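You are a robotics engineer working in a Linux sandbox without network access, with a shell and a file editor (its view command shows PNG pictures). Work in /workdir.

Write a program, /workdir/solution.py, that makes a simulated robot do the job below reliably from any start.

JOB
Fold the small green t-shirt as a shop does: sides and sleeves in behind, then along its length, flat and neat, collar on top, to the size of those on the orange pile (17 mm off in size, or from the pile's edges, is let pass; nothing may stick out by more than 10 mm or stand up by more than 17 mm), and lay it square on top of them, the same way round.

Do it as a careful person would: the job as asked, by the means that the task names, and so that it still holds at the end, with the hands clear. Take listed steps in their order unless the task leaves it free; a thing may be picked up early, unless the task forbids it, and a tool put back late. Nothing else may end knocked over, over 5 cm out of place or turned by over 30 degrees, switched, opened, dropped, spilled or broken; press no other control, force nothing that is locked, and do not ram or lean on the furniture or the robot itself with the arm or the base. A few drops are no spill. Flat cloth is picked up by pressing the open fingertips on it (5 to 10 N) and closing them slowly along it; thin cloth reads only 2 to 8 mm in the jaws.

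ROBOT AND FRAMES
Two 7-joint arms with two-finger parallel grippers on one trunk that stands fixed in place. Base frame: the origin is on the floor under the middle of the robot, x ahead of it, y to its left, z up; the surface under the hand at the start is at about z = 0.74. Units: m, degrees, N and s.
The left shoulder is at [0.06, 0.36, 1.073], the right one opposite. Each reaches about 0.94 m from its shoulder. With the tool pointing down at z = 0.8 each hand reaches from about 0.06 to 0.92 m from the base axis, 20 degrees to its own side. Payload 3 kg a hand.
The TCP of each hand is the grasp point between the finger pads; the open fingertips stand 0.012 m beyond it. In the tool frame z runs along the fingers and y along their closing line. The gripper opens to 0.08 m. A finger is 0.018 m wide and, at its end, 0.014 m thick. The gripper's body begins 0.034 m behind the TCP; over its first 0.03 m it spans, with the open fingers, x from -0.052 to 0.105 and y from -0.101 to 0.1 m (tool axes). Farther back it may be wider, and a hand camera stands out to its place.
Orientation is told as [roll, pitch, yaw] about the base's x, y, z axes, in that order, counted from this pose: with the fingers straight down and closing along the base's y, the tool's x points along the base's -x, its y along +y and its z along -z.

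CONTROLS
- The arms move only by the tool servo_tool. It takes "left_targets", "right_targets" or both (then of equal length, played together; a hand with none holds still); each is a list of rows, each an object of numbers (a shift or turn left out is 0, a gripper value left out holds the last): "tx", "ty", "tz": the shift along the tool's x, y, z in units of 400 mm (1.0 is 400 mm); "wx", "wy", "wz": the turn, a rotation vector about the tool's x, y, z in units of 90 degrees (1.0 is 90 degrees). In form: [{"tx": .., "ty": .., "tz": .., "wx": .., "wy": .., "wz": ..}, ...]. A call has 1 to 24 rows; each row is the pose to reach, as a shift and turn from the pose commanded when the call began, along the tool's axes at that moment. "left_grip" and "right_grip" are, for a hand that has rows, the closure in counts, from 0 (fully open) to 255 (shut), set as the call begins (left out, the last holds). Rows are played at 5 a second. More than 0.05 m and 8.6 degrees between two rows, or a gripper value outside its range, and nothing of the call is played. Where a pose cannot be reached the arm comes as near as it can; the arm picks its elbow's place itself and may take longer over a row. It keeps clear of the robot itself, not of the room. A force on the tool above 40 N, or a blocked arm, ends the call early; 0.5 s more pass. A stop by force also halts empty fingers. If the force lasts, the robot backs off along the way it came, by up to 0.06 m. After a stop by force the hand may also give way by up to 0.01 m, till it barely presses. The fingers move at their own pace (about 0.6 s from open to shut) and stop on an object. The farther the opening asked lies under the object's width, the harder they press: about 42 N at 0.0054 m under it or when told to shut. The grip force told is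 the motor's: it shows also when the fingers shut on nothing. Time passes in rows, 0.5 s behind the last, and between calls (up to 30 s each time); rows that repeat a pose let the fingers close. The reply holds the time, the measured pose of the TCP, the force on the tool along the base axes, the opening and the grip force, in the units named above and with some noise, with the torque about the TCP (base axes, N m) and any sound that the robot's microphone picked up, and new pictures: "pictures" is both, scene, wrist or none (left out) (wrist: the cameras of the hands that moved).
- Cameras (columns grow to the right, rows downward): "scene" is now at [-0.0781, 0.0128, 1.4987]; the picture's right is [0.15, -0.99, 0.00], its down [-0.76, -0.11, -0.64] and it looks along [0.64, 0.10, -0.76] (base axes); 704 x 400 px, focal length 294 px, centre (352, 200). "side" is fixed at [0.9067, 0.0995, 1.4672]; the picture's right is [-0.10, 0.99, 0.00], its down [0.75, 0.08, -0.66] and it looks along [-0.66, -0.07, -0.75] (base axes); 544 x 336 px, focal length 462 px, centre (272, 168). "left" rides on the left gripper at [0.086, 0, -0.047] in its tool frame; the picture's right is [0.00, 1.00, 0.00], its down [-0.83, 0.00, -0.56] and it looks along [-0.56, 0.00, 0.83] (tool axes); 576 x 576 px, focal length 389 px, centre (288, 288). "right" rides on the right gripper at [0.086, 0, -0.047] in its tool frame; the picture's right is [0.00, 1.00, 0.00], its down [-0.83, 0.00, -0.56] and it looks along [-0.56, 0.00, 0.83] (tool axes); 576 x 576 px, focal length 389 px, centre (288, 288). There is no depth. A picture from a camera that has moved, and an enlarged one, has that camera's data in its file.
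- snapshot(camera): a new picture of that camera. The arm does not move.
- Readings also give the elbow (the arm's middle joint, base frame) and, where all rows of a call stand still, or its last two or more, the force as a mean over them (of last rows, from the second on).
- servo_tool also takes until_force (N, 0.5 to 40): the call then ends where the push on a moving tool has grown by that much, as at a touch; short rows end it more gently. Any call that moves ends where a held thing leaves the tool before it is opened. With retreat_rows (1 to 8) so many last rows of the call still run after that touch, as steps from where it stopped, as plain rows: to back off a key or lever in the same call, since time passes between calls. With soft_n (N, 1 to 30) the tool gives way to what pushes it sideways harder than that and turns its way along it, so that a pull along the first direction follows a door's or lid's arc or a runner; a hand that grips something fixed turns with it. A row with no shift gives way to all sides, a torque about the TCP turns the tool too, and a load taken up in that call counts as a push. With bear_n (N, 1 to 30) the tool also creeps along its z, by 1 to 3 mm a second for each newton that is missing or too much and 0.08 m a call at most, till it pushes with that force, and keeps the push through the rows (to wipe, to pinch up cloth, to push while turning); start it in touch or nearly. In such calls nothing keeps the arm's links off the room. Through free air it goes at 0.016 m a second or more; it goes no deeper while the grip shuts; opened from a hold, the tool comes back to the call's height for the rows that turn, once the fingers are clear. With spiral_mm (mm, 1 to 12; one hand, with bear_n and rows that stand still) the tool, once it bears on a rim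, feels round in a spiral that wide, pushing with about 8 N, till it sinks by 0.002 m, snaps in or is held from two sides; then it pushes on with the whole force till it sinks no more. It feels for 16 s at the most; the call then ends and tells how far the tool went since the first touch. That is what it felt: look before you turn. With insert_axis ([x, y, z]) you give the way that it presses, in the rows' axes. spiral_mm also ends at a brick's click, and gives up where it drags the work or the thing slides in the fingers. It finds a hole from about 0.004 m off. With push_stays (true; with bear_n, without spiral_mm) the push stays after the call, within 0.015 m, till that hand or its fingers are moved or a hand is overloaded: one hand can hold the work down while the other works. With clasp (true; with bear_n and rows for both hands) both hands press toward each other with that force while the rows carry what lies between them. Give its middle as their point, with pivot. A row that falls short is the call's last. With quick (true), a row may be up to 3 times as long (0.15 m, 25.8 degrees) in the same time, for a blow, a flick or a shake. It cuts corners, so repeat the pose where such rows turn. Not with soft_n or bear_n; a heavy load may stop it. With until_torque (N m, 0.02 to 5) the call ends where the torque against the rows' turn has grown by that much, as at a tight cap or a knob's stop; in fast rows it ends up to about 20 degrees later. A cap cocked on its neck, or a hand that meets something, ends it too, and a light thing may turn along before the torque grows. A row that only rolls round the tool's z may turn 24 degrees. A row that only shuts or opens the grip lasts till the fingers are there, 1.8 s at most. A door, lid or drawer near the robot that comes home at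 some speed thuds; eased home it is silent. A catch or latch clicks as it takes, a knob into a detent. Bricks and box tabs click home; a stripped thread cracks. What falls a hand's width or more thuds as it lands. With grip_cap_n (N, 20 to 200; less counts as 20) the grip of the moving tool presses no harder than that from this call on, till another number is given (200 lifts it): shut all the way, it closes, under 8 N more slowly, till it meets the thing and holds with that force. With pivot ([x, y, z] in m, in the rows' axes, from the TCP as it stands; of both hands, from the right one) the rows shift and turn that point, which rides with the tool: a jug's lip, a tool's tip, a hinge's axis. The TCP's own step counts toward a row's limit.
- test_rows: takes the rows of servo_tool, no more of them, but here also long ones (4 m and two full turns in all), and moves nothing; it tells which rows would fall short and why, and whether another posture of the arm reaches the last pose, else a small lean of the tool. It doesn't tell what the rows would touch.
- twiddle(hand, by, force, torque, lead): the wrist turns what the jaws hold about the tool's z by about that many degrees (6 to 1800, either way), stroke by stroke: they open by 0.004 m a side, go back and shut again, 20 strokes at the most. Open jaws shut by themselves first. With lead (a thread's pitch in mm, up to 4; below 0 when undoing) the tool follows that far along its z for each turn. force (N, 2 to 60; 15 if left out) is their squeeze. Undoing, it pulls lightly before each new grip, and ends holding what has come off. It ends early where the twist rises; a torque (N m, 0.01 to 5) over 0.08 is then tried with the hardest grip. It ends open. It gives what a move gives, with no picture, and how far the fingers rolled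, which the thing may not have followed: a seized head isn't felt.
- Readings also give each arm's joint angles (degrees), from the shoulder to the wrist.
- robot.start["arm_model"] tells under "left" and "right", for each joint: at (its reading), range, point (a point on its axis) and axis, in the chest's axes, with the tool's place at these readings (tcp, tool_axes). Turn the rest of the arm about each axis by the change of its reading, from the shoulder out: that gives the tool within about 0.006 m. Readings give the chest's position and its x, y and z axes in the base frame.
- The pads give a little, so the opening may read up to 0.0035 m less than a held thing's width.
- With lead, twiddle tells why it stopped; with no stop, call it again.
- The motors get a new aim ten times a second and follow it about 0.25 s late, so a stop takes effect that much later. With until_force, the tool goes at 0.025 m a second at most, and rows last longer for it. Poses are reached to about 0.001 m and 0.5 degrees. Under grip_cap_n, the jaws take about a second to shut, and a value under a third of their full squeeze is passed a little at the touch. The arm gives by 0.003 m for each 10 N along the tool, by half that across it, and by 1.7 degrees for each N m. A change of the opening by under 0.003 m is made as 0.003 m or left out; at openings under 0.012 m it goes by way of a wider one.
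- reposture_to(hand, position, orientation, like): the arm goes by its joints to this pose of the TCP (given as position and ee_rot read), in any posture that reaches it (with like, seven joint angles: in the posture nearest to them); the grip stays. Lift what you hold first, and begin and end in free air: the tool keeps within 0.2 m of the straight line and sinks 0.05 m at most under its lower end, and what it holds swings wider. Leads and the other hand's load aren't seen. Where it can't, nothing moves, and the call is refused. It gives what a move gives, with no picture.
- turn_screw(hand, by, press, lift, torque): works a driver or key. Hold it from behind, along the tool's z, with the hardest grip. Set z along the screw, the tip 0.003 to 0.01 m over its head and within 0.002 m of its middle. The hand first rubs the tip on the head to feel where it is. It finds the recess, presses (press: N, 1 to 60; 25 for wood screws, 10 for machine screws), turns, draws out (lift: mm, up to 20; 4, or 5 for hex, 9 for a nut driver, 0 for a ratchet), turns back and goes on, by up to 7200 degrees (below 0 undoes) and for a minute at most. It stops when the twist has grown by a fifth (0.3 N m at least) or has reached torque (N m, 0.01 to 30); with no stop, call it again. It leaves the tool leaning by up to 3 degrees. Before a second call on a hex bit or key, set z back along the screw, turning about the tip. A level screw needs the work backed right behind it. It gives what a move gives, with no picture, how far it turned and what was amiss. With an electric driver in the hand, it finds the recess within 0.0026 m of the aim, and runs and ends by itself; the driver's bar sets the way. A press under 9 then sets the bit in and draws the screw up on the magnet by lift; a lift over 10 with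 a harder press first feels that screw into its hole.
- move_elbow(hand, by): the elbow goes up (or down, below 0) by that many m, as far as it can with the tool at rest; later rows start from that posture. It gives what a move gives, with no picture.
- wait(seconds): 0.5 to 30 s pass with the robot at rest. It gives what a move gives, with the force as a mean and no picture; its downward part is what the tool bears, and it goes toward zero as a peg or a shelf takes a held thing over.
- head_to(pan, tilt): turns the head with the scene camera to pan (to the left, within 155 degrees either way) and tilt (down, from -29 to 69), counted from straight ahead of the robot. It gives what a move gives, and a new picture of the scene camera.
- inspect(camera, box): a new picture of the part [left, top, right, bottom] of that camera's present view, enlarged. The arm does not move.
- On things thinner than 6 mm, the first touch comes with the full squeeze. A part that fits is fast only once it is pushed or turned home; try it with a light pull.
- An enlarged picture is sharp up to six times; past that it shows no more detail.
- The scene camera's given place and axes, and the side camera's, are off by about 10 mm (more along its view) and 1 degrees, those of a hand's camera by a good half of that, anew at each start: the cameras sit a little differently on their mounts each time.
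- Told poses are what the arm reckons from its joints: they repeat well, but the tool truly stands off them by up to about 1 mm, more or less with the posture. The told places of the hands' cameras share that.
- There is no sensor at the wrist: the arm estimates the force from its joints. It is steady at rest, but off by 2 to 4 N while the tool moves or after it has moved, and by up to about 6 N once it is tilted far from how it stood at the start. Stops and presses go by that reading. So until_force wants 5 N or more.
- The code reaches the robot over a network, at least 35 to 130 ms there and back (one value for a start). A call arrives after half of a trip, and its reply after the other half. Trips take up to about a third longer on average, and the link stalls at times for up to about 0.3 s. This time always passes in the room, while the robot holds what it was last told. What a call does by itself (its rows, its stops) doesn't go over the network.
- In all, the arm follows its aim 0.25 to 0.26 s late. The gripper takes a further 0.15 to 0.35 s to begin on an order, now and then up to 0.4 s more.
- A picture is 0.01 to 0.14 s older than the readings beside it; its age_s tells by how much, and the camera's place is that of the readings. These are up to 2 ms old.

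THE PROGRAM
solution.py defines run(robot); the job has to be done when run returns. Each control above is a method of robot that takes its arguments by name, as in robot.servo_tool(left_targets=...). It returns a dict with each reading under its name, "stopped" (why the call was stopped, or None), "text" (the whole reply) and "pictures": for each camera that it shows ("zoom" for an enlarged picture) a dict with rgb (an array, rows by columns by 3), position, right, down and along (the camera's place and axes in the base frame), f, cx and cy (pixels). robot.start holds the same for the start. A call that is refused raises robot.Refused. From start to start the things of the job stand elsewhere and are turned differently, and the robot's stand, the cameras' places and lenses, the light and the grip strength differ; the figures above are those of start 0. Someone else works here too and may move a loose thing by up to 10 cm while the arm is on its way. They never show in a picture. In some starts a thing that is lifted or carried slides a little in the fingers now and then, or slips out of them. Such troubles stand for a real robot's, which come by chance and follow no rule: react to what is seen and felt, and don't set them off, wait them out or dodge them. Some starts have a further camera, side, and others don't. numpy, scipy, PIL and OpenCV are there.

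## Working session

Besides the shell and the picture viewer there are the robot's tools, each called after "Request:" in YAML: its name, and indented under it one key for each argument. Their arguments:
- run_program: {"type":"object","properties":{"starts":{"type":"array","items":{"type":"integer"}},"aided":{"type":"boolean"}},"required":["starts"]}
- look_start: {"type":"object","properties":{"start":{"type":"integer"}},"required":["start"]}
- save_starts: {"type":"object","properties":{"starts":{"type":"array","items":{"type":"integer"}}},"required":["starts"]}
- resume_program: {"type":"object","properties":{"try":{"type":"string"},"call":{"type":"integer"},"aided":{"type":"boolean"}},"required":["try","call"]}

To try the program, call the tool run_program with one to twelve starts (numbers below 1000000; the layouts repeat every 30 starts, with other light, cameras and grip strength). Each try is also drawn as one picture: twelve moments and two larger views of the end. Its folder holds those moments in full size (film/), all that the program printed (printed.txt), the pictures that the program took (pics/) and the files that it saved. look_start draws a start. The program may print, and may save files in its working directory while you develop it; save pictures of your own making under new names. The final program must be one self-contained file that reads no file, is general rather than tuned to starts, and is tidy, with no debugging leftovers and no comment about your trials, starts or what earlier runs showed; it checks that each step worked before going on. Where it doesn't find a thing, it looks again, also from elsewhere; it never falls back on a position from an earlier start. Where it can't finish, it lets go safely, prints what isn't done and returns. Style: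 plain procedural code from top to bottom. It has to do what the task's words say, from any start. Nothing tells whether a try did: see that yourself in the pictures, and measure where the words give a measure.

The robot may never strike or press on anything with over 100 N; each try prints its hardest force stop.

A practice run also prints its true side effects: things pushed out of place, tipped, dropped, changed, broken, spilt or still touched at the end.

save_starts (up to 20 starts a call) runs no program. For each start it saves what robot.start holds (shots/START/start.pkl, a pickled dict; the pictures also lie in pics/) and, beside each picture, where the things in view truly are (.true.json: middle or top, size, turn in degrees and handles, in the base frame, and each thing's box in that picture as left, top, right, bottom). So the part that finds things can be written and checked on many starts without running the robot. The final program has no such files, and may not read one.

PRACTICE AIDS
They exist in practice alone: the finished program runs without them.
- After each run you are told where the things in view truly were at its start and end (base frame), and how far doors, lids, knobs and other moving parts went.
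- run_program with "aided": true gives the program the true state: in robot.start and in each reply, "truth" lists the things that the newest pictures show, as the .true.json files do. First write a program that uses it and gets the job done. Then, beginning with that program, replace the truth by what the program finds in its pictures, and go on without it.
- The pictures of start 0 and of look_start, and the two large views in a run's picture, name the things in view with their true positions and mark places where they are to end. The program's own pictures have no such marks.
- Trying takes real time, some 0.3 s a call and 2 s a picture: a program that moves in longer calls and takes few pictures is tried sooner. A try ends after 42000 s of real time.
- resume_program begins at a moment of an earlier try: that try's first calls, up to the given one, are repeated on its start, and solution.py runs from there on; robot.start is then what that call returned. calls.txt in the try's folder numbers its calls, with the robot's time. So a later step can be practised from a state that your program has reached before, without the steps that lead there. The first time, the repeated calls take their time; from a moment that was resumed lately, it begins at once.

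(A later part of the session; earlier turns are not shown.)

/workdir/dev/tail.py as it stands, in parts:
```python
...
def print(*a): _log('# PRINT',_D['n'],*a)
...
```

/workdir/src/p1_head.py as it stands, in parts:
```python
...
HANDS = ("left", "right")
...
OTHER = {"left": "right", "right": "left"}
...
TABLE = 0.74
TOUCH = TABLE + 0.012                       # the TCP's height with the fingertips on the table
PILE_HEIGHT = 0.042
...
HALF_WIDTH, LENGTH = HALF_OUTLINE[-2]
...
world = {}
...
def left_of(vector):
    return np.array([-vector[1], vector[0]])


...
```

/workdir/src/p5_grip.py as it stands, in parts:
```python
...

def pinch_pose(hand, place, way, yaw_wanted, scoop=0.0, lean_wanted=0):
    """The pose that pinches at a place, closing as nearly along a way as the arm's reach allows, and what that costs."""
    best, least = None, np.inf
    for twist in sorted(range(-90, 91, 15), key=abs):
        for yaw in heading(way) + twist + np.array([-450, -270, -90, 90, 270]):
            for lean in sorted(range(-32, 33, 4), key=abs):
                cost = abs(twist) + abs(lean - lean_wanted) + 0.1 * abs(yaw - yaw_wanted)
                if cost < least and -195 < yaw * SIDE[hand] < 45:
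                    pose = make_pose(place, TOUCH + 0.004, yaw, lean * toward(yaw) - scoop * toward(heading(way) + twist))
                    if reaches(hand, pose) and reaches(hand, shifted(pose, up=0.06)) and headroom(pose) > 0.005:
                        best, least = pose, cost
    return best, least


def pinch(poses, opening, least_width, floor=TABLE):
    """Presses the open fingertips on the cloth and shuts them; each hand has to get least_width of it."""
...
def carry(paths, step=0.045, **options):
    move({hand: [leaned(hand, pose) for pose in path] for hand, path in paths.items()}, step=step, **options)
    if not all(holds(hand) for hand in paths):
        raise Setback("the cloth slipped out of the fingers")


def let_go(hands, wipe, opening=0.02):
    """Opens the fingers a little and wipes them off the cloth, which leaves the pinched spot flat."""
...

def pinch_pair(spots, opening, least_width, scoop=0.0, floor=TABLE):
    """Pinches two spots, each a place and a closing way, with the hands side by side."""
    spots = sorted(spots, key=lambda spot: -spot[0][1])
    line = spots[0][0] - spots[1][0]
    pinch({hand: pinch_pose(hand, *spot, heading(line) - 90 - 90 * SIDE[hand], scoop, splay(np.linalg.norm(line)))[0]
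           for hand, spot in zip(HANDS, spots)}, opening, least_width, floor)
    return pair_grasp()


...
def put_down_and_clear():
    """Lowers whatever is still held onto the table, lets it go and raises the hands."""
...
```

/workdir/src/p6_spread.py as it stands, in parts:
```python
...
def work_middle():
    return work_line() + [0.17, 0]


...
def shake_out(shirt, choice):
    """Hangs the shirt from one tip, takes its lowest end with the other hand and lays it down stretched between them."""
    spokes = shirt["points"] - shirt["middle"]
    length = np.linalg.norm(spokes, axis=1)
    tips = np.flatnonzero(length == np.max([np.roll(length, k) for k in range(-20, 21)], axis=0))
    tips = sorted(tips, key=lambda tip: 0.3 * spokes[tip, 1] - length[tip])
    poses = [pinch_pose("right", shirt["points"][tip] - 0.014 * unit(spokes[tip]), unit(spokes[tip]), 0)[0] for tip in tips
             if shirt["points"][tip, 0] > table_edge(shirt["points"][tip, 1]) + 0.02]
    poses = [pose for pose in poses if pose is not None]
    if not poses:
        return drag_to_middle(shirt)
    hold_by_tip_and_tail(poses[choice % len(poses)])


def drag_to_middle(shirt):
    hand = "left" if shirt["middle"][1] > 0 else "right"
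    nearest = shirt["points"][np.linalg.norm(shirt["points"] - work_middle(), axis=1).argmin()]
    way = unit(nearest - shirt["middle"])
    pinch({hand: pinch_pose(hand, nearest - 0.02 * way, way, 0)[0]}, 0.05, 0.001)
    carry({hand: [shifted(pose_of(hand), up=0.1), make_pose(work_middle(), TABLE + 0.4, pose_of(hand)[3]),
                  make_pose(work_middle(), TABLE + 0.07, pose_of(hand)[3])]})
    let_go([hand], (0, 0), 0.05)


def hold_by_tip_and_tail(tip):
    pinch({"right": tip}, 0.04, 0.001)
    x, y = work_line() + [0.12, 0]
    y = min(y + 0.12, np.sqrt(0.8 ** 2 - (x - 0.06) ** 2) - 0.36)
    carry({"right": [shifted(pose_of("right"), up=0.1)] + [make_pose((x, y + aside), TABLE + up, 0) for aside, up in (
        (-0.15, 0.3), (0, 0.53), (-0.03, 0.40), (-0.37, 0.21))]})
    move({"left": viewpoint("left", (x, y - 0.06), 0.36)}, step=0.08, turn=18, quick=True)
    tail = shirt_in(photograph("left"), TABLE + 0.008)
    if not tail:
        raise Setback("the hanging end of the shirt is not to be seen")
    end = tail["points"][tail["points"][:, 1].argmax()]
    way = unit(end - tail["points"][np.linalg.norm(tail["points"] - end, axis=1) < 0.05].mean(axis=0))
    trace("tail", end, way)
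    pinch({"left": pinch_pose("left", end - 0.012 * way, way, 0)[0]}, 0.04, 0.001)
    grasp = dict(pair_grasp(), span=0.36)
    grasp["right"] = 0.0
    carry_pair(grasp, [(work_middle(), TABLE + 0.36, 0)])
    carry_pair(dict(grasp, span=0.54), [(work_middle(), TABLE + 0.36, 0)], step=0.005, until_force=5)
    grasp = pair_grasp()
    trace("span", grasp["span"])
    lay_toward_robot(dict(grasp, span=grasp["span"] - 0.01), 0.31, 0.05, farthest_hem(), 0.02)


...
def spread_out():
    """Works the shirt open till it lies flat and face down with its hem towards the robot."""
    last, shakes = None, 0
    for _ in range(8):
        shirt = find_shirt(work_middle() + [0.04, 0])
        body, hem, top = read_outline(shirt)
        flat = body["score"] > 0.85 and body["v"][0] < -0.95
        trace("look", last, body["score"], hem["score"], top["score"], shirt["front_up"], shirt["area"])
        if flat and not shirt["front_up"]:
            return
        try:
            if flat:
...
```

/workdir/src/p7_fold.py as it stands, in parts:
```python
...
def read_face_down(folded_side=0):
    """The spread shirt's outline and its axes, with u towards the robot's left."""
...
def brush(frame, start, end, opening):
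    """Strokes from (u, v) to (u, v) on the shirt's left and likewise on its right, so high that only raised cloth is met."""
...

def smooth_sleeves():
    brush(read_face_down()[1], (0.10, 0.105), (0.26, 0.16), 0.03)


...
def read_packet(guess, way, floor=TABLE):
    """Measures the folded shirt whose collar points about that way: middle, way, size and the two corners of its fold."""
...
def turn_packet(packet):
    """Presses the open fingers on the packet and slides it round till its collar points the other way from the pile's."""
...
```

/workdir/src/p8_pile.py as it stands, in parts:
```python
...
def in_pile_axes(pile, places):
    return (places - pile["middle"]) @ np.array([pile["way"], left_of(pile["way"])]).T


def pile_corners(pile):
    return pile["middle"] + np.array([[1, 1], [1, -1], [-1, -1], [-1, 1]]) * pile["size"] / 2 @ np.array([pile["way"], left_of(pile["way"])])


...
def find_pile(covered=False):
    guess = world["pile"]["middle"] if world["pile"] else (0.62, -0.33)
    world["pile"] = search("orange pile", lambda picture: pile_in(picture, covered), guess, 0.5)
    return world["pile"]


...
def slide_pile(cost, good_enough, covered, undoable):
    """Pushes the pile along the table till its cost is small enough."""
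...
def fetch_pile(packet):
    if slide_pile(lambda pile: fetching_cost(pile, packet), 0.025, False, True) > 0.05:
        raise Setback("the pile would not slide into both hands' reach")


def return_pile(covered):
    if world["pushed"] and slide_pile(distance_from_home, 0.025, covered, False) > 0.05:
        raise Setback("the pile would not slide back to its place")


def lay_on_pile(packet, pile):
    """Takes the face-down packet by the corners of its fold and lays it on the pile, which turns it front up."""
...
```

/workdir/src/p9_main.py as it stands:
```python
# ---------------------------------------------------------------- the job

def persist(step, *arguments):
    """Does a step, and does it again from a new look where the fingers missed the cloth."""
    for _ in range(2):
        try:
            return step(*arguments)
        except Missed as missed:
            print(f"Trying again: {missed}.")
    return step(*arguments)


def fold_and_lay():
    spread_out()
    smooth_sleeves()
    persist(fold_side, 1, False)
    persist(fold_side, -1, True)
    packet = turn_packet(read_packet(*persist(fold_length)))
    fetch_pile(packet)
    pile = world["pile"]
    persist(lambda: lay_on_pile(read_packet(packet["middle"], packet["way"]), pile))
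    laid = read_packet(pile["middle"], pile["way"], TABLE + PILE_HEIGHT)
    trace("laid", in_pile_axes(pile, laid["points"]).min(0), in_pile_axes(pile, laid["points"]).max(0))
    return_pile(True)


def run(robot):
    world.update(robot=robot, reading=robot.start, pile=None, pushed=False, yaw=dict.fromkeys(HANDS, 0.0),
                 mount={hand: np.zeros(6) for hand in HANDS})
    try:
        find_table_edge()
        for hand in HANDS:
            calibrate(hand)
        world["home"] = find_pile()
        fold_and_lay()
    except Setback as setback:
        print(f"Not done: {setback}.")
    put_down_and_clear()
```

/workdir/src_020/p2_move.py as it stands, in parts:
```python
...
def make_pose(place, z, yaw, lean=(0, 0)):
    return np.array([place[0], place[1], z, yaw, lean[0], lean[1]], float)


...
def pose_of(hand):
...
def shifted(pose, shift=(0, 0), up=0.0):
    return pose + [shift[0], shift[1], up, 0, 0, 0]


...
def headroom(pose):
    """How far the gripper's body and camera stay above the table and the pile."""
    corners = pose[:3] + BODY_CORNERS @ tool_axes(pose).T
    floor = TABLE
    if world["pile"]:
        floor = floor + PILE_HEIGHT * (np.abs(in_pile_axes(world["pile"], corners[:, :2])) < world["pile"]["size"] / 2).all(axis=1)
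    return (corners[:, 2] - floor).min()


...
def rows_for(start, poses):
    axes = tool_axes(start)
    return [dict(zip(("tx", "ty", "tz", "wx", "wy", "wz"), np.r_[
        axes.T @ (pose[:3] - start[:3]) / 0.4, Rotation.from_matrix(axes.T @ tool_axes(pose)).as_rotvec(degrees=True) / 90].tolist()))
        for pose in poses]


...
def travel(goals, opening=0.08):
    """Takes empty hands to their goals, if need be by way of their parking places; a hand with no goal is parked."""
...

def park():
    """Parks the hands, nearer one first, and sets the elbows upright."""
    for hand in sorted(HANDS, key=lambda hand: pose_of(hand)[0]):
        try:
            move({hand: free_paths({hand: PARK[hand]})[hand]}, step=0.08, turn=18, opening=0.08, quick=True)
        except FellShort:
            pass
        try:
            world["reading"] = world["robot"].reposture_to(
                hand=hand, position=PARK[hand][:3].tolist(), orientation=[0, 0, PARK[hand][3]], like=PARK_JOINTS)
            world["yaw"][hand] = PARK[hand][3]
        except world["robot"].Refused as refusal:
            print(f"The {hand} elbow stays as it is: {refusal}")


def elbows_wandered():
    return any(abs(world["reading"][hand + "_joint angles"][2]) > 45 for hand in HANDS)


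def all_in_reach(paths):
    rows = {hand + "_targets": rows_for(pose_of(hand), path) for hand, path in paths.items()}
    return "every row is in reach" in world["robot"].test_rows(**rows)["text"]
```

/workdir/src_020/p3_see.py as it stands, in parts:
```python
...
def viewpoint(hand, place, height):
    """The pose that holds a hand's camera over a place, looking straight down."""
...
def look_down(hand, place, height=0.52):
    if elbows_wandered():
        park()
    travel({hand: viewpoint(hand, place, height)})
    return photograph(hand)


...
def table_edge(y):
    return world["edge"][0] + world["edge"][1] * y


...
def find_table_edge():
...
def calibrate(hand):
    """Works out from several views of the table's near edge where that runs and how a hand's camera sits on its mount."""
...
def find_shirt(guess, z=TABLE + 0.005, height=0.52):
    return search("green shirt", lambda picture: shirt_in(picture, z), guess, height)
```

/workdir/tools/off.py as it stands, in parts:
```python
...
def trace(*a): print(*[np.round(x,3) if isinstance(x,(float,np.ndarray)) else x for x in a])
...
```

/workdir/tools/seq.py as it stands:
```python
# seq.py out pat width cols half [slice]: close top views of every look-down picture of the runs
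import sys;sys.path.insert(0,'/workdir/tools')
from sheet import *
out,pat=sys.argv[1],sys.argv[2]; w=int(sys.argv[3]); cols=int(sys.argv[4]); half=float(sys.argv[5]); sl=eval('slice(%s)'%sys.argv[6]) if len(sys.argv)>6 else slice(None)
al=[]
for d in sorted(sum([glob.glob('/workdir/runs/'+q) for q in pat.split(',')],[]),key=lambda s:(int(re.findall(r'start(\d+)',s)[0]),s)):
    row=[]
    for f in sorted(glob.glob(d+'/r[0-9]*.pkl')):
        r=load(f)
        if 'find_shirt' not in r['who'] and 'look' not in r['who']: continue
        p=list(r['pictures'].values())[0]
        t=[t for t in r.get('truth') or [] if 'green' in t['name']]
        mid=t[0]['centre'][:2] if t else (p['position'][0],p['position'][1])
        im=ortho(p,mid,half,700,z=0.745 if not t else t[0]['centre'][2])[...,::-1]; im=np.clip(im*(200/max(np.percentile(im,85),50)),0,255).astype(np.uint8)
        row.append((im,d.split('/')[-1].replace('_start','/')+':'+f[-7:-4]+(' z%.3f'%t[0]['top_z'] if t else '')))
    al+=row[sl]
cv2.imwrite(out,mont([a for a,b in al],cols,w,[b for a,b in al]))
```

```bash
cd /workdir && python - <<'EOF'
def sub(f,a,b,n=1):
    s=open(f).read(); assert s.count(a)>=1,(f,a); open(f,'w').write(s.replace(a,b) if n==0 else s.replace(a,b,n))
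m='src/p2_move.py'
sub(m,'''def park():
    """Parks the hands, nearer one first, and sets the elbows upright."""
    for hand in sorted(HANDS,''','''def park(hands=HANDS):
    """Parks the hands, nearer one first, and sets the elbows upright."""
    for hand in sorted(hands,''')
sub(m,'''def elbows_wandered():
    return any(abs(world["reading"][hand + "_joint angles"][2]) > 45 for hand in HANDS)


def all_in_reach(paths):
    rows = {hand + "_targets": rows_for(pose_of(hand), path) for hand, path in paths.items()}
''','''def elbow_swing(hand):
    return abs(world["reading"][hand + "_joint angles"][2])


def all_in_reach(paths):
    rows = {}
    for hand, path in paths.items():
        here = pose_of(hand)
        half_turned = make_pose(here, here[2], (here[3] + path[0][3]) / 2, here[4:])
        rows[hand + "_targets"] = rows_for(here, [half_turned] + path)
''')
sub('src/p3_see.py','''    if elbows_wandered():
        park()
    travel({hand: viewpoint(hand, place, height)})
''','''    if elbow_swing(hand) > 45:
        park()
    travel({hand: viewpoint(hand, place, height)})
    if elbow_swing(OTHER[hand]) > 20:
        park([OTHER[hand]])
''')
g='src/p5_grip.py'
sub(g,'scoop=0.0, lean_wanted=0):','scoop=0.0, lean_wanted=0, floor=TABLE):')
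sub(g,'make_pose(place, TOUCH + 0.004, yaw,','make_pose(place, floor + 0.016, yaw,')
sub(g,'def pinch_pair(spots, opening, least_width, scoop=0.0, floor=TABLE):','def pinch_pair(spots, opening, least_width, scoop=0.0):')
sub(g,'opening, least_width, floor)\n    return pair','opening, least_width)\n    return pair')
s='src/p6_spread.py'
a=open(s).read(); i=a.index('def drag_to_middle'); j=a.index('def hold_by_tip_and_tail')
open(s,'w').write(a[:i]+'''def take_to_middle(shirt):
    """Lifts the shirt by its nearest spot that lies well on the table or on the pile, and puts it down at the work place."""
    spots = shirt["points"] - 0.025 * shirt["normals"]
    outside = outside_pile(spots)
    awkward = ((outside > -0.02) & (outside < 0.05)) | (spots[:, 0] < table_edge(spots[:, 1]) + 0.03)
    best = (np.linalg.norm(spots - work_middle(), axis=1) + awkward).argmin()
    hand, floor = "left" if spots[best, 1] > 0 else "right", TABLE + PILE_HEIGHT * (outside[best] < 0)
    pinch({hand: pinch_pose(hand, spots[best], left_of(shirt["normals"][best]), 0, floor=floor)[0]}, 0.05, 0.001, floor)
    yaw = pose_of(hand)[3]
    carry({hand: [shifted(pose_of(hand), up=0.25), make_pose(work_middle(), TABLE + 0.4, yaw), make_pose(work_middle(), TABLE + 0.07, yaw)]})
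    let_go([hand], (0, 0), 0.05)


'''+a[j:])
sub(s,'drag_to_middle(shirt)','take_to_middle(shirt)')
sub(s,'range(8)','range(12)')
sub('src/p2_move.py','''(np.abs(in_pile_axes(world["pile"], corners[:, :2])) < world["pile"]["size"] / 2).all(axis=1)''','''(outside_pile(corners[:, :2]) < 0)''')
p='src/p8_pile.py'
sub(p,'''def pile_corners''','''def outside_pile(places):
    return (np.abs(in_pile_axes(world["pile"], places)) - world["pile"]["size"] / 2).max(axis=1)


def pile_corners''')
open(p,'a').write('''def faults_on(pile, shirt):
    """How far a folded shirt is off the pile's size or edges, and how far anything sticks out of its sides or its fold."""
    points = in_pile_axes(pile, shirt["points"])
    ends = np.array([-points.min(axis=0), points.max(axis=0)]) - pile["size"] / 2
    edges = [(shirt["points"] @ way)[shirt["normals"] @ way > 0.7] for way in (left_of(pile["way"]), -left_of(pile["way"]), -pile["way"])]
    sticking_out = [edge.max() - np.median(edge) for edge in edges]
    trace("faults", ends.T, ends.sum(axis=0), sticking_out)
    return max(np.abs(ends).max(), np.abs(ends.sum(axis=0)).max()), max(sticking_out)


''')
open('src/p9_main.py','w').write('''# ---------------------------------------------------------------- the job

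def persist(step, *arguments):
    """Does a step, and does it again from a new look where the fingers missed the cloth."""
    for _ in range(2):
        try:
            return step(*arguments)
        except Missed as missed:
            print(f"Trying again: {missed}.")
    return step(*arguments)


def clear_the_pile():
    """Takes the shirt away if it lies on or against the pile, and brings the pile to its place."""
    shirt = find_shirt(work_middle())
    if outside_pile(shirt["points"]).min() < 0.03:
        take_to_middle(shirt)
    slide_pile(distance_from_home, 0.025, False, False)


def fold_and_lay():
    spread_out()
    smooth_out()
    persist(fold_side, 1, False)
    persist(fold_side, -1, True)
    packet = read_packet(*persist(fold_length))
    faults_on(dict(packet, size=world["pile"]["size"]), packet)
    packet = turn_packet(packet)
    fetch_pile(packet)
    pile = world["pile"]
    persist(lambda: lay_on_pile(read_packet(packet["middle"], packet["way"]), pile))
    laid = read_packet(pile["middle"], pile["way"], TABLE + PILE_HEIGHT)
    trace("laid", faults_on(pile, laid))
    return_pile(True)


def run(robot):
    world.update(robot=robot, reading=robot.start, pile=None, pushed=False, yaw=dict.fromkeys(HANDS, 0.0),
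                 mount={hand: np.zeros(6) for hand in HANDS})
    try:
        find_table_edge()
        for hand in HANDS:
            calibrate(hand)
        world["home"] = find_pile()
    except Setback as setback:
        print(f"Not done: {setback}.")
        return put_down_and_clear()
    for attempt in range(2):
        try:
            if attempt:
                persist(clear_the_pile)
            fold_and_lay()
            return put_down_and_clear()
        except Setback as setback:
            print(f"Starting afresh: {setback}.")
            put_down_and_clear()
''')
sub('src/p7_fold.py','''def smooth_sleeves():
    brush(read_face_down()[1], (0.10, 0.105), (0.26, 0.16), 0.03)
''','''def smooth_out():
    """Brushes the sleeves outward and the hem downward."""
    frame = read_face_down()[1]
    brush(frame, (0.10, 0.105), (0.26, 0.16), 0.03)
    brush(frame, (0.11, 0.28), (0.12, LENGTH + 0.015), 0.05)
''')
EOF
./build.sh
```

```text
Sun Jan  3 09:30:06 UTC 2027
```

Request:
run_program:
  starts: [90,91,93,94,96,101,104,106,113,116]
  aided: true

```text
start 90: the program ran to its end; ended at 513 s after 243 calls; force stops 0; side effects: none; picture: runs/023_start90/film.png
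truly, at the start (base frame, m): small green t-shirt middle [0.542, 0.079, 0.766], its own corners (two of the hem, then the upper outer ends) [[0.559, 0.072, 0.741], [0.529, 0.131, 0.741], [0.51, 0.169, 0.745], [0.603, 0.002, 0.741]], the middle of its top edge [0.549, 0.194, 0.741], 24% lying open; folded orange t-shirt middle [0.535, -0.307, 0.771], turned -101.0 degrees; folded orange t-shirt middle [0.545, -0.309, 0.75], turned -103.0 degrees
truly, at the end (base frame, m): small green t-shirt middle [0.518, -0.301, 0.795], its own corners (two of the hem, then the upper outer ends) [[0.606, -0.28, 0.783], [0.584, -0.369, 0.785], [0.556, -0.249, 0.803], [0.543, -0.358, 0.808]], the middle of its top edge [0.628, -0.334, 0.783], 28% lying open; folded orange t-shirt middle [0.535, -0.307, 0.771], turned -101.0 degrees; folded orange t-shirt middle [0.545, -0.309, 0.75], turned -103.0 degrees

start 91: the program ran to its end; ended at 423 s after 202 calls; force stops 0; side effects: none; picture: runs/023_start91/film.png
truly, at the start (base frame, m): small green t-shirt middle [0.579, -0.043, 0.766], its own corners (two of the hem, then the upper outer ends) [[0.595, -0.053, 0.741], [0.573, 0.01, 0.741], [0.558, 0.05, 0.745], [0.63, -0.127, 0.741]], the middle of its top edge [0.6, 0.07, 0.741], 24% lying open; folded orange t-shirt middle [0.634, -0.336, 0.771], turned -93.0 degrees; folded orange t-shirt middle [0.644, -0.336, 0.75], turned -96.0 degrees
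truly, at the end (base frame, m): small green t-shirt middle [0.608, -0.341, 0.797], its own corners (two of the hem, then the upper outer ends) [[0.711, -0.317, 0.791], [0.679, -0.385, 0.795], [0.638, -0.287, 0.806], [0.617, -0.399, 0.795]], the middle of its top edge [0.716, -0.345, 0.785], 25% lying open; folded orange t-shirt middle [0.632, -0.345, 0.771], turned -93.0 degrees; folded orange t-shirt middle [0.642, -0.345, 0.75], turned -95.0 degrees

start 93: the program ran to its end; ended at 476 s after 234 calls; force stops 0; side effects: none; picture: runs/023_start93/film.png
truly, at the start (base frame, m): small green t-shirt middle [0.55, -0.066, 0.766], its own corners (two of the hem, then the upper outer ends) [[0.569, -0.067, 0.741], [0.522, -0.02, 0.741], [0.491, 0.009, 0.745], [0.633, -0.12, 0.741]], the middle of its top edge [0.521, 0.046, 0.741], 24% lying open; folded orange t-shirt middle [0.487, -0.376, 0.771], turned -113.0 degrees; folded orange t-shirt middle [0.496, -0.372, 0.75], turned -115.0 degrees
truly, at the end (base frame, m): small green t-shirt middle [0.462, -0.37, 0.797], its own corners (two of the hem, then the upper outer ends) [[0.553, -0.378, 0.796], [0.512, -0.448, 0.802], [0.506, -0.325, 0.805], [0.465, -0.432, 0.803]], the middle of its top edge [0.546, -0.414, 0.784], 24% lying open; folded orange t-shirt middle [0.481, -0.381, 0.771], turned -113.0 degrees; folded orange t-shirt middle [0.49, -0.377, 0.75], turned -115.0 degrees

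start 94: the program ran to its end; ended at 397 s after 198 calls; force stops 0; side effects: none; picture: runs/023_start94/film.png
truly, at the start (base frame, m): small green t-shirt middle [0.553, -0.028, 0.766], its own corners (two of the hem, then the upper outer ends) [[0.571, -0.034, 0.741], [0.536, 0.023, 0.741], [0.514, 0.059, 0.745], [0.621, -0.1, 0.741]], the middle of its top edge [0.551, 0.087, 0.741], 24% lying open; folded orange t-shirt middle [0.646, -0.262, 0.771], turned -72.0 degrees; folded orange t-shirt middle [0.655, -0.251, 0.75], turned -75.0 degrees
truly, at the end (base frame, m): small green t-shirt middle [0.629, -0.279, 0.798], its own corners (two of the hem, then the upper outer ends) [[0.679, -0.217, 0.788], [0.701, -0.303, 0.788], [0.648, -0.224, 0.813], [0.683, -0.27, 0.795]], the middle of its top edge [0.757, -0.272, 0.783], 29% lying open; folded orange t-shirt middle [0.641, -0.277, 0.771], turned -75.0 degrees

start 96: the program ran to its end; ended at 163 s after 105 calls; force stops 0; side effects: baking tee on the floor; picture: runs/023_start96/film.png
truly, at the start (base frame, m): small green t-shirt middle [0.697, -0.148, 0.766], its own corners (two of the hem, then the upper outer ends) [[0.713, -0.158, 0.741], [0.691, -0.095, 0.741], [0.676, -0.055, 0.745], [0.748, -0.233, 0.741]], the middle of its top edge [0.718, -0.035, 0.741], 24% lying open; folded orange t-shirt middle [0.702, -0.458, 0.771], turned -100.0 degrees; folded orange t-shirt middle [0.712, -0.461, 0.75], turned -103.0 degrees
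truly, at the end (base frame, m): small green t-shirt middle [0.388, 0.006, 0.019], its own corners (two of the hem, then the upper outer ends) [[0.393, -0.166, 0.04], [0.372, 0.036, 0.06], [0.493, 0.213, 0.012], [0.426, -0.161, 0.001]], the middle of its top edge [0.383, 0.066, 0.002], 27% lying open; folded orange t-shirt middle [0.702, -0.458, 0.771], turned -100.0 degrees; folded orange t-shirt middle [0.712, -0.461, 0.75], turned -103.0 degrees

start 101: the program ran to its end; ended at 381 s after 195 calls; force stops 0; side effects: none; picture: runs/023_start101/film.png
truly, at the start (base frame, m): small green t-shirt middle [0.633, 0.043, 0.766], its own corners (two of the hem, then the upper outer ends) [[0.65, 0.036, 0.741], [0.618, 0.094, 0.741], [0.597, 0.131, 0.745], [0.697, -0.032, 0.741]], the middle of its top edge [0.636, 0.158, 0.741], 24% lying open; folded orange t-shirt middle [0.622, -0.247, 0.771], turned -94.0 degrees; folded orange t-shirt middle [0.632, -0.248, 0.75], turned -96.0 degrees
truly, at the end (base frame, m): small green t-shirt middle [0.673, 0.153, 0.744], its own corners (two of the hem, then the upper outer ends) [[0.457, -0.028, 0.749], [0.436, 0.289, 0.745], [0.769, 0.399, 0.748], [0.82, 0.015, 0.755]], the middle of its top edge [0.875, 0.167, 0.744], 95% lying open; folded orange t-shirt middle [0.622, -0.247, 0.771], turned -94.0 degrees

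start 104: the program ran to its end; ended at 754 s after 366 calls; force stops 0; side effects: none; picture: runs/023_start104/film.png
truly, at the start (base frame, m): small green t-shirt middle [0.703, 0.078, 0.766], its own corners (two of the hem, then the upper outer ends) [[0.717, 0.064, 0.741], [0.709, 0.131, 0.741], [0.703, 0.173, 0.745], [0.734, -0.016, 0.741]], the middle of its top edge [0.749, 0.183, 0.741], 24% lying open; folded orange t-shirt middle [0.8, -0.365, 0.771], turned -104.0 degrees
truly, at the end (base frame, m): small green t-shirt middle [0.768, 0.061, 0.745], its own corners (two of the hem, then the upper outer ends) [[0.543, -0.11, 0.743], [0.551, 0.192, 0.744], [0.896, 0.26, 0.757], [0.855, -0.109, 0.741]], the middle of its top edge [0.96, 0.069, 0.746], 90% lying open

start 106: the program ran to its end; ended at 748 s after 356 calls; force stops 0; side effects: none; picture: runs/023_start106/film.png
truly, at the start (base frame, m): small green t-shirt middle [0.501, -0.029, 0.766], its own corners (two of the hem, then the upper outer ends) [[0.52, -0.033, 0.741], [0.478, 0.019, 0.741], [0.451, 0.052, 0.745], [0.577, -0.092, 0.741]], the middle of its top edge [0.484, 0.085, 0.741], 24% lying open; folded orange t-shirt middle [0.49, -0.471, 0.771], turned -108.0 degrees; folded orange t-shirt middle [0.499, -0.469, 0.75], turned -111.0 degrees
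truly, at the end (base frame, m): small green t-shirt middle [0.461, -0.47, 0.798], its own corners (two of the hem, then the upper outer ends) [[0.552, -0.461, 0.787], [0.53, -0.53, 0.788], [0.501, -0.42, 0.814], [0.469, -0.533, 0.796]], the middle of its top edge [0.554, -0.518, 0.783], 24% lying open; folded orange t-shirt middle [0.493, -0.477, 0.771], turned -108.0 degrees; folded orange t-shirt middle [0.503, -0.476, 0.75], turned -110.0 degrees

start 113: the program ran to its end; ended at 605 s after 311 calls; force stops 0; side effects: none; picture: runs/023_start113/film.png
truly, at the start (base frame, m): small green t-shirt middle [0.585, 0.116, 0.766], its own corners (two of the hem, then the upper outer ends) [[0.6, 0.103, 0.741], [0.587, 0.169, 0.741], [0.579, 0.21, 0.745], [0.623, 0.024, 0.741]], the middle of its top edge [0.624, 0.224, 0.741], 24% lying open; folded orange t-shirt middle [0.521, -0.227, 0.771], turned -68.0 degrees; folded orange t-shirt middle [0.529, -0.219, 0.75], turned -71.0 degrees
truly, at the end (base frame, m): small green t-shirt middle [0.7, 0.156, 0.753], its own corners (two of the hem, then the upper outer ends) [[0.83, 0.129, 0.747], [0.815, 0.176, 0.753], [0.683, 0.104, 0.753], [0.72, 0.208, 0.752]], the middle of its top edge [0.801, 0.14, 0.742], 27% lying open; folded orange t-shirt middle [0.525, -0.224, 0.771], turned -68.0 degrees

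start 116: the program ran to its end; ended at 970 s after 467 calls; force stops 0; side effects: none; picture: runs/023_start116/film.png
truly, at the start (base frame, m): small green t-shirt middle [0.702, -0.003, 0.766], its own corners (two of the hem, then the upper outer ends) [[0.721, -0.007, 0.741], [0.679, 0.046, 0.741], [0.653, 0.078, 0.745], [0.778, -0.066, 0.741]], the middle of its top edge [0.686, 0.111, 0.741], 24% lying open; folded orange t-shirt middle [0.713, -0.23, 0.771], turned -110.0 degrees; folded orange t-shirt middle [0.723, -0.227, 0.75], turned -113.0 degrees
truly, at the end (base frame, m): small green t-shirt middle [0.68, 0.19, 0.745], its own corners (two of the hem, then the upper outer ends) [[0.462, 0.01, 0.747], [0.438, 0.306, 0.745], [0.791, 0.355, 0.753], [0.828, 0.034, 0.762]], the middle of its top edge [0.875, 0.21, 0.743], 92% lying open
```

```bash
cd /workdir; python tools/brief.py '023_*' pile_ | sed 's/[0-9]*:push/push/g' | cut -c1-2600; python tools/res.py '023_*'
```

```text
90) 34:None 0.26/0.50/0.61 p34 p25 61:ends 0.49/0.68/0.95 p25,22 75:shou 0.54/0.72/0.66F p42,45 85:hem 0.71/0.73/0.69 p36 p25 110:ends 0.49/0.70/0.86 p31,45 124:shou 0.48/0.74/0.55F p34,34 134:hem 0.76/0.74/0.84 p31,53 148:shou 0.65/0.85/0.60F p31,34 162:hem 0.82/0.81/0.84 p25,36 172:hem 0.91/0.97/0.84 p36,31 p42,34 202:strip [169,170,171,166,148] 434 [-998,55] p28,34 213:packet [706,72] -4.154 [218,177] [[606,167],[596,-8]] 213:faults [[-4,-4],[-4,-4]] [-9,-7] [6,1,4] 221:packet [488,111] 176.4 [218,178] [[590,16],[598,192]] 227:packet [488,111] 176.1 [218,178] [[591,16],[599,192]] p67,62 238:packet [530,-303] -13.63 [231,192] [[439,-186],[400,-363]] 238:faults [[7,0],[6,5]] [6,11] [3,9,1] 238:laid [11,9]
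91) 34:None 0.25/0.48/0.61 p36 p40 61:ends 0.46/0.66/0.88 p32,32 75:shou 0.53/0.71/0.58F p32,44 85:hem 0.79/0.71/0.98 p32,32 99:shou 0.66/0.87/0.59F p32,40 109:hem 0.86/0.96/1.00 p36,28 p32,32 139:strip [170,171,169,164,149] 437 [-996,90] p44,44 152:packet [699,35] -3.825 [221,177] [[595,128],[584,-48]] 152:faults [[-1,-1],[-3,-3]] [-2,-7] [1,6,1] 164:packet [489,108] 176.7 [222,177] [[593,14],[605,191]] push right 90 [630,-240] 5.286 0 176:packet [489,108] 176.4 [221,177] [[593,14],[604,191]] p72,60 187:packet [618,-244] 6.775 [212,187] [[502,-174],[526,-344]] 187:faults [[5,-15],[3,0]] [-10,4] [2,6,1] 187:laid [15,6] push right -90 [625,-339] -2.072 7
93) 38:None 0.25/0.48/0.61 p30 p30 63:ends 0.51/0.65/0.93 p30,36 77:shou 0.49/0.70/0.61F p30,27 87:hem 0.79/0.71/0.92 p33,33 101:shou 0.65/0.87/0.58F p30,39 111:hem 0.78/0.75/0.85 p33,30 127:shou 0.70/0.97/0.58F p33,30 141:hem 0.87/0.82/0.92 p30,21 p42,39 171:strip [161,162,160,153,144] 434 [-996,87] p33,39 182:packet [696,35] -6.271 [218,166] [[595,129],[583,-35]] 182:faults [[-2,-2],[-8,-8]] [-4,-15] [5,2,1] 190:packet [490,110] 176 [218,167] [[595,18],[599,185]] push right 90 [511,-298] -15.51 0 202:packet [490,110] 176 [219,167] [[595,18],[600,184]] p72,66 215:packet [494,-293] -15.7 [208,178] [[415,-189],[373,-347]] 215:faults [[10,-19],[-2,-2]] [-10,-4] [1,7,2] 215:laid [19,7] push right -90 [476,-372] -21.38 10
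94) 36:None 0.26/0.49/0.61 p25 p30 61:ends 0.53/0.69/0.96 p23,30 75:shou 0.50/0.72/0.55F p25,35 85:hem 0.77/0.78/0.84 p39,30 101:shou 0.67/0.96/0.59F p23,35 115:hem 0.89/0.92/0.76 p25,30 p25,21 153:strip [176,180,178,171,154] 432 [-976,219] p37,25 166:packet [710,45] -13.79 [221,185] [[625,155],[582,-16]] 166:faults [[0,0],[0,0]] [-1,1] [3,2,2] 178:packet [490,134] 178.6 [224,186] [[593,41],[606,222]] 182:packet [489,134] 177.7 [224,186] [[593,40],[606,222]] p51,55 193:packet [643,-274] 13.38 [233,202] [[509,-216],[551,-384]] 193:faults [[2,10],[8,9]] [13,18] [7,6,1] 193:laid [18,7]
96) 38:None 0.26/0.50/0.62 p32 p32 65:ends 0.45/0.70/0.80 p32,38 !85 Starting afresh: the green shirt is not to be seen. !100 Starting afresh: the green shirt is not to be seen.
101) 34:None 0.26/0.49/0.61 p26 p42 59:ends 0.43/0.67/0.96 p23,23 73:shou 0.49/0.73/0.57F p47,28 83:hem 0.70/0.67/0.92 p26,23 101:shou 0.62/0.82/0.60F !101 Spreading the shirt: an edge of the shirt is not where it was expected. 112:hem 0.61/0.82/0.59F p18 p23 137:ends 0.48/0.70/0.90 p39,28 153:shou 0.68/1.00/0.52F p28,34 163:hem 0.82/0.97/0.84 p28,26 173:hem 0.89/1.00/0.92 !176 Starting afresh: a hand would strike the table or the pile. 187:None 0.89/1.00/0.92 !190 Starting afresh: a hand would strike the table or the pile.
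104) 36:None 0.26/0.50/0.62 p28 p32 63:ends 0.43/0.65/0.92 p41,23 77:shou 0.67/0.92/0.54F p32,32 92:hem 0.57/0.98/0.63F p41 101:ends 0.28/0.50/0.62F p43 p28 124:ends 0.45/0.66/0.83F p28,41 138:shou 0.53/0.83/0.60 !138 Spreading the shirt: an edge of the shirt is not where it was expected. 149:hem 0.54/0.83/0.61 p32 p28 172:ends 0.34/0.70/0.68 p35 p28 195:ends 0.37/0.72/0.65 p35 p32 218:ends 0.42/0.70/0.77 p38,35 234:shou 0.64/0.86/0.54 p32,28 !242 Starting afresh: the shirt would not lie flat. 253:None 0.88/0.88/0.74F p41 p23 276:ends 0.43/0.68/0.61F p26 p23 299:ends 0.53/0.78/0.65F p20 p23 322:ends 0.48/0.67/0.85 p35,38 336:shou 0.59/0.89/0.60F p35,26 348:hem 0.70/0.89/0.66 p35,26 358:hem 0.87/0.93/0.73 !361 Starting afresh: a hand would strike the table or the pile.
106) 38:None 0.26/0.50/0.61 p30 p27 63:ends 0.34/0.65/0.66 p30 p35 86:ends 0.32/0.63/0.82 p50,30 98:shou 0.59/0.97/0.62 p37,25 108:hem 0.93/0.97/0.91 p37,30 p35,25 148:strip [169,171,174,176,165] 431 [-972,-237] p25,32 !154 Starting afresh: a hand would strike the table or the pile. 169:None 0.35/0.54/0.59 p47 p27 196:ends 0.39/0.81/0.59 p45,57 212:hem 0.38/0.79/0.63 p30 p30 235:ends 0.51/0.67/0.90 p30,20 251:shou 0.90/0.92/0.87F p25,30 261:hem 0.89/0.92/0.85 p30,32 p35,30 295:strip [167,168,167,167,160] 437 [-999,54] p30,32 304:packet [706,40] -1.275 [216,174] [[607,127],[594,-47]] 304:faults [[-4,-4],[-5,-5]] [-8,-10] [2,4,2] 312:packet [491,110] 175.6 [216,174] [[583,18],[608,191]] push right 90 [509,-346] -2.431 0 324:packet [491,110] 175.9 [217,174] [[584,18],[608,191]] p53,85 337:packet [485,-355] -1.758 [209,186] [[389,-265],[378,-436]] 337:faults [[17,-28],[8,-6]] [-11,2] [4,7,5] 337:laid [28,7] push right -90 [479,-464] -16.45 12
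113) 36:None 0.26/0.50/0.61 p28 p22 61:ends 0.45/0.72/0.60 p28 p34 86:ends 0.69/0.94/0.58 p28,31 96:hem 0.77/0.85/0.84 p43,31 106:hem 0.86/0.85/0.84 p34,37 p0,0 !142 Trying again: the fingers caught too little cloth. p0,0 !156 Trying again: the fingers caught too little cloth. p0,0 !170 Starting afresh: the fingers caught too little cloth. p68 192:None 0.22/0.46/0.57 p40 p31 217:ends 0.39/0.72/0.82 p25,31 231:shou 0.59/0.86/0.58F p28,31 241:hem 0.82/0.90/0.78 p15,40 !247 Spreading the shirt: the fingers caught too little cloth. 254:None 0.93/0.96/0.78 p40,37 p40,31 284:strip [169,174,177,174,161] 435 [-996,88] p22,31 !290 Trying again: the fingers caught too little cloth. 292:strip [169,174,177,174,164] 440 [-995,96] p22,37 !298 Trying again: the fingers caught too little cloth. 300:strip [168,174,176,175,168] 443 [-994,113] p28,40 !306 Starting afresh: a hand would strike the table or the pile.
116) 38:None 0.26/0.51/0.60 p26 p31 63:ends 0.40/0.70/0.60 p27 p37 86:ends 0.46/0.84/0.63 p36,43 96:hem 0.59/0.99/0.81F p37,32 114:shou 0.50/0.77/0.67 p28 p49 139:ends 0.44/0.76/0.68F p22 p31 164:ends 0.39/0.67/0.59F p34 p36 187:ends 0.38/0.64/0.62F p37 p37 210:ends 0.42/0.66/0.57 p27 p27 237:ends 0.42/0.68/0.62F p23 p36 262:ends 0.47/0.65/0.79F p31,43 276:shou 0.65/0.95/0.63 p39,28 !284 Starting afresh: the shirt would not lie flat. 295:None 0.97/0.99/0.93F p27 p27 318:ends 0.48/0.74/0.60F p37 p26 341:ends 0.31/0.61/0.73F p43 350:ends 0.24/0.51/0.65F p31 p32 373:ends 0.38/0.66/0.74F p20 p36 396:ends 0.33/0.68/0.67 p26 p26 423:ends 0.40/0.66/0.93 p31,28 439:shou 0.65/0.92/0.60F p32,32 449:hem 0.82/0.83/0.85 p43,26 459:hem 0.89/0.95/0.83 !462 Starting afresh: a hand would strike the table or the pile.
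90) 213:203x154 z42 | 221:201x158 z42 | 227:201x158 z42 | 238:205x172 z77 | LAID 238:205x172 z35 [[-112, -85], [93, -79], [93, 91], [-112, 90]]
91) 152:211x147 z36 | 164:210x146 z34 | 176:210x146 z34 | 187:189x165 z81 | LAID 187:189x165 z39 [[-113, -84], [80, -74], [75, 82], [-111, 90]]
93) 182:195x149 z37 | 190:194x155 z37 | 202:194x155 z37 | 215:197x155 z84 | LAID 215:197x155 z42 [[-117, -79], [77, -81], [85, 72], [-115, 79]]
94) 166:199x166 z56 | 178:199x166 z47 | 182:199x166 z47 | 193:205x170 z84 | LAID 193:205x170 z42 [[-111, -78], [101, -89], [96, 80], [-101, 93]]
96) 
101) 
104) 
106) 304:195x158 z47 | 312:198x157 z45 | 324:198x157 z45 | 337:184x166 z85 | LAID 337:184x166 z43 [[-124, -81], [64, -97], [63, 76], [-118, 78]]
113) 
116) 
```

```bash
cd /workdir && python tools/laid.py /tmp/l.png '023_*' 380 5 strip,first,laid
```

```text
(no output)
```

View /tmp/l.png

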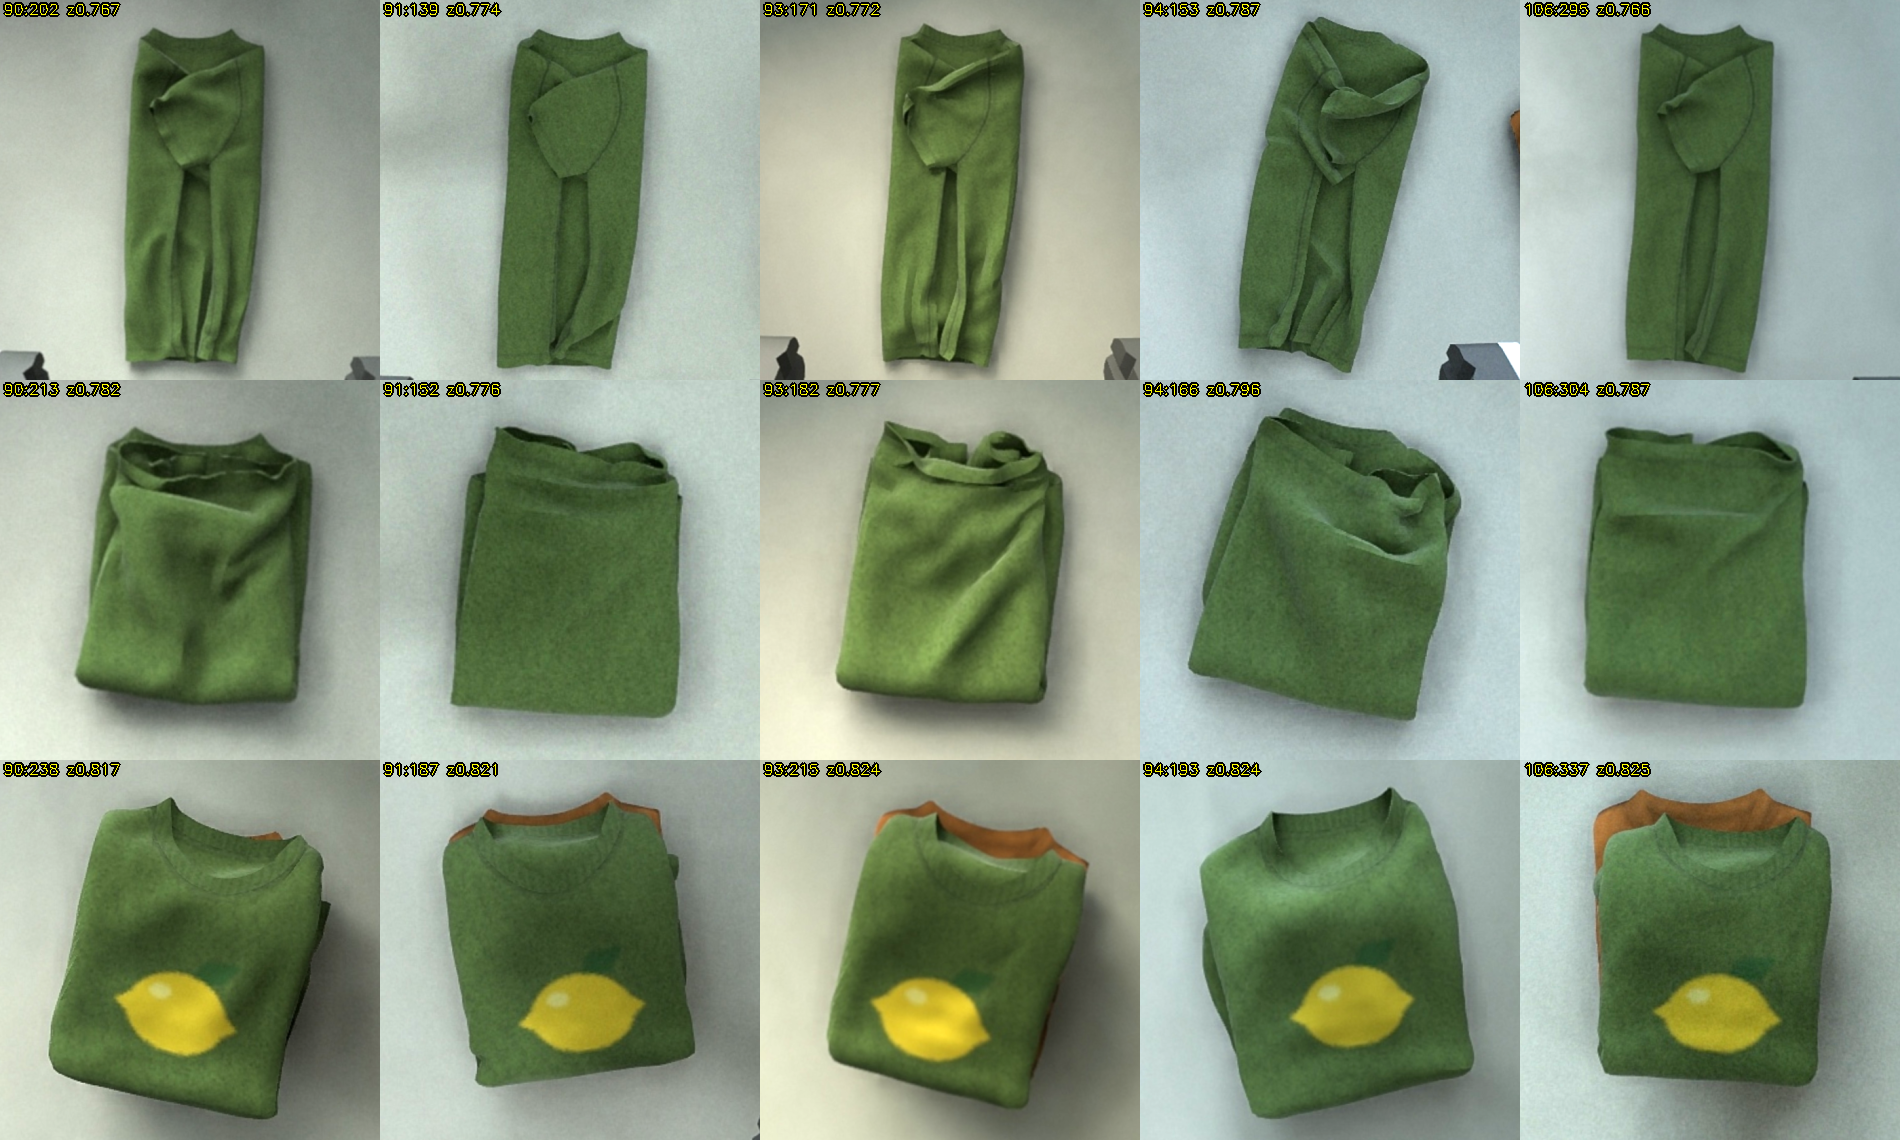

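```bash
cd /workdir && python tools/seq.py /tmp/l.png '023_start90,023_start91,023_start93,023_start94,023_start96,023_start101' 245 8 0.33 0,9; for s in 90 94 116; do tail -2 runs/023_start$s/log.txt | head -1 | cut -c1-40; grep '^\[' runs/023_start$s/log.txt | tail -1 | cut -c1-40; done; uptime
```

```text
    T green [[0.606,-0.28,0.783],[0.584,
[243] t=513.3 w=4208 park<put_down_and_c
    T green [[0.679,-0.217,0.788],[0.701
[198] t=397.1 w=3004 park<put_down_and_c
    T green [[0.462,0.01,0.747],[0.438,0
[467] t=969.7 w=6413 park<put_down_and_c
 11:20:50 up  9:51,  0 users,  load average: 0.30, 0.11, 0.02
```

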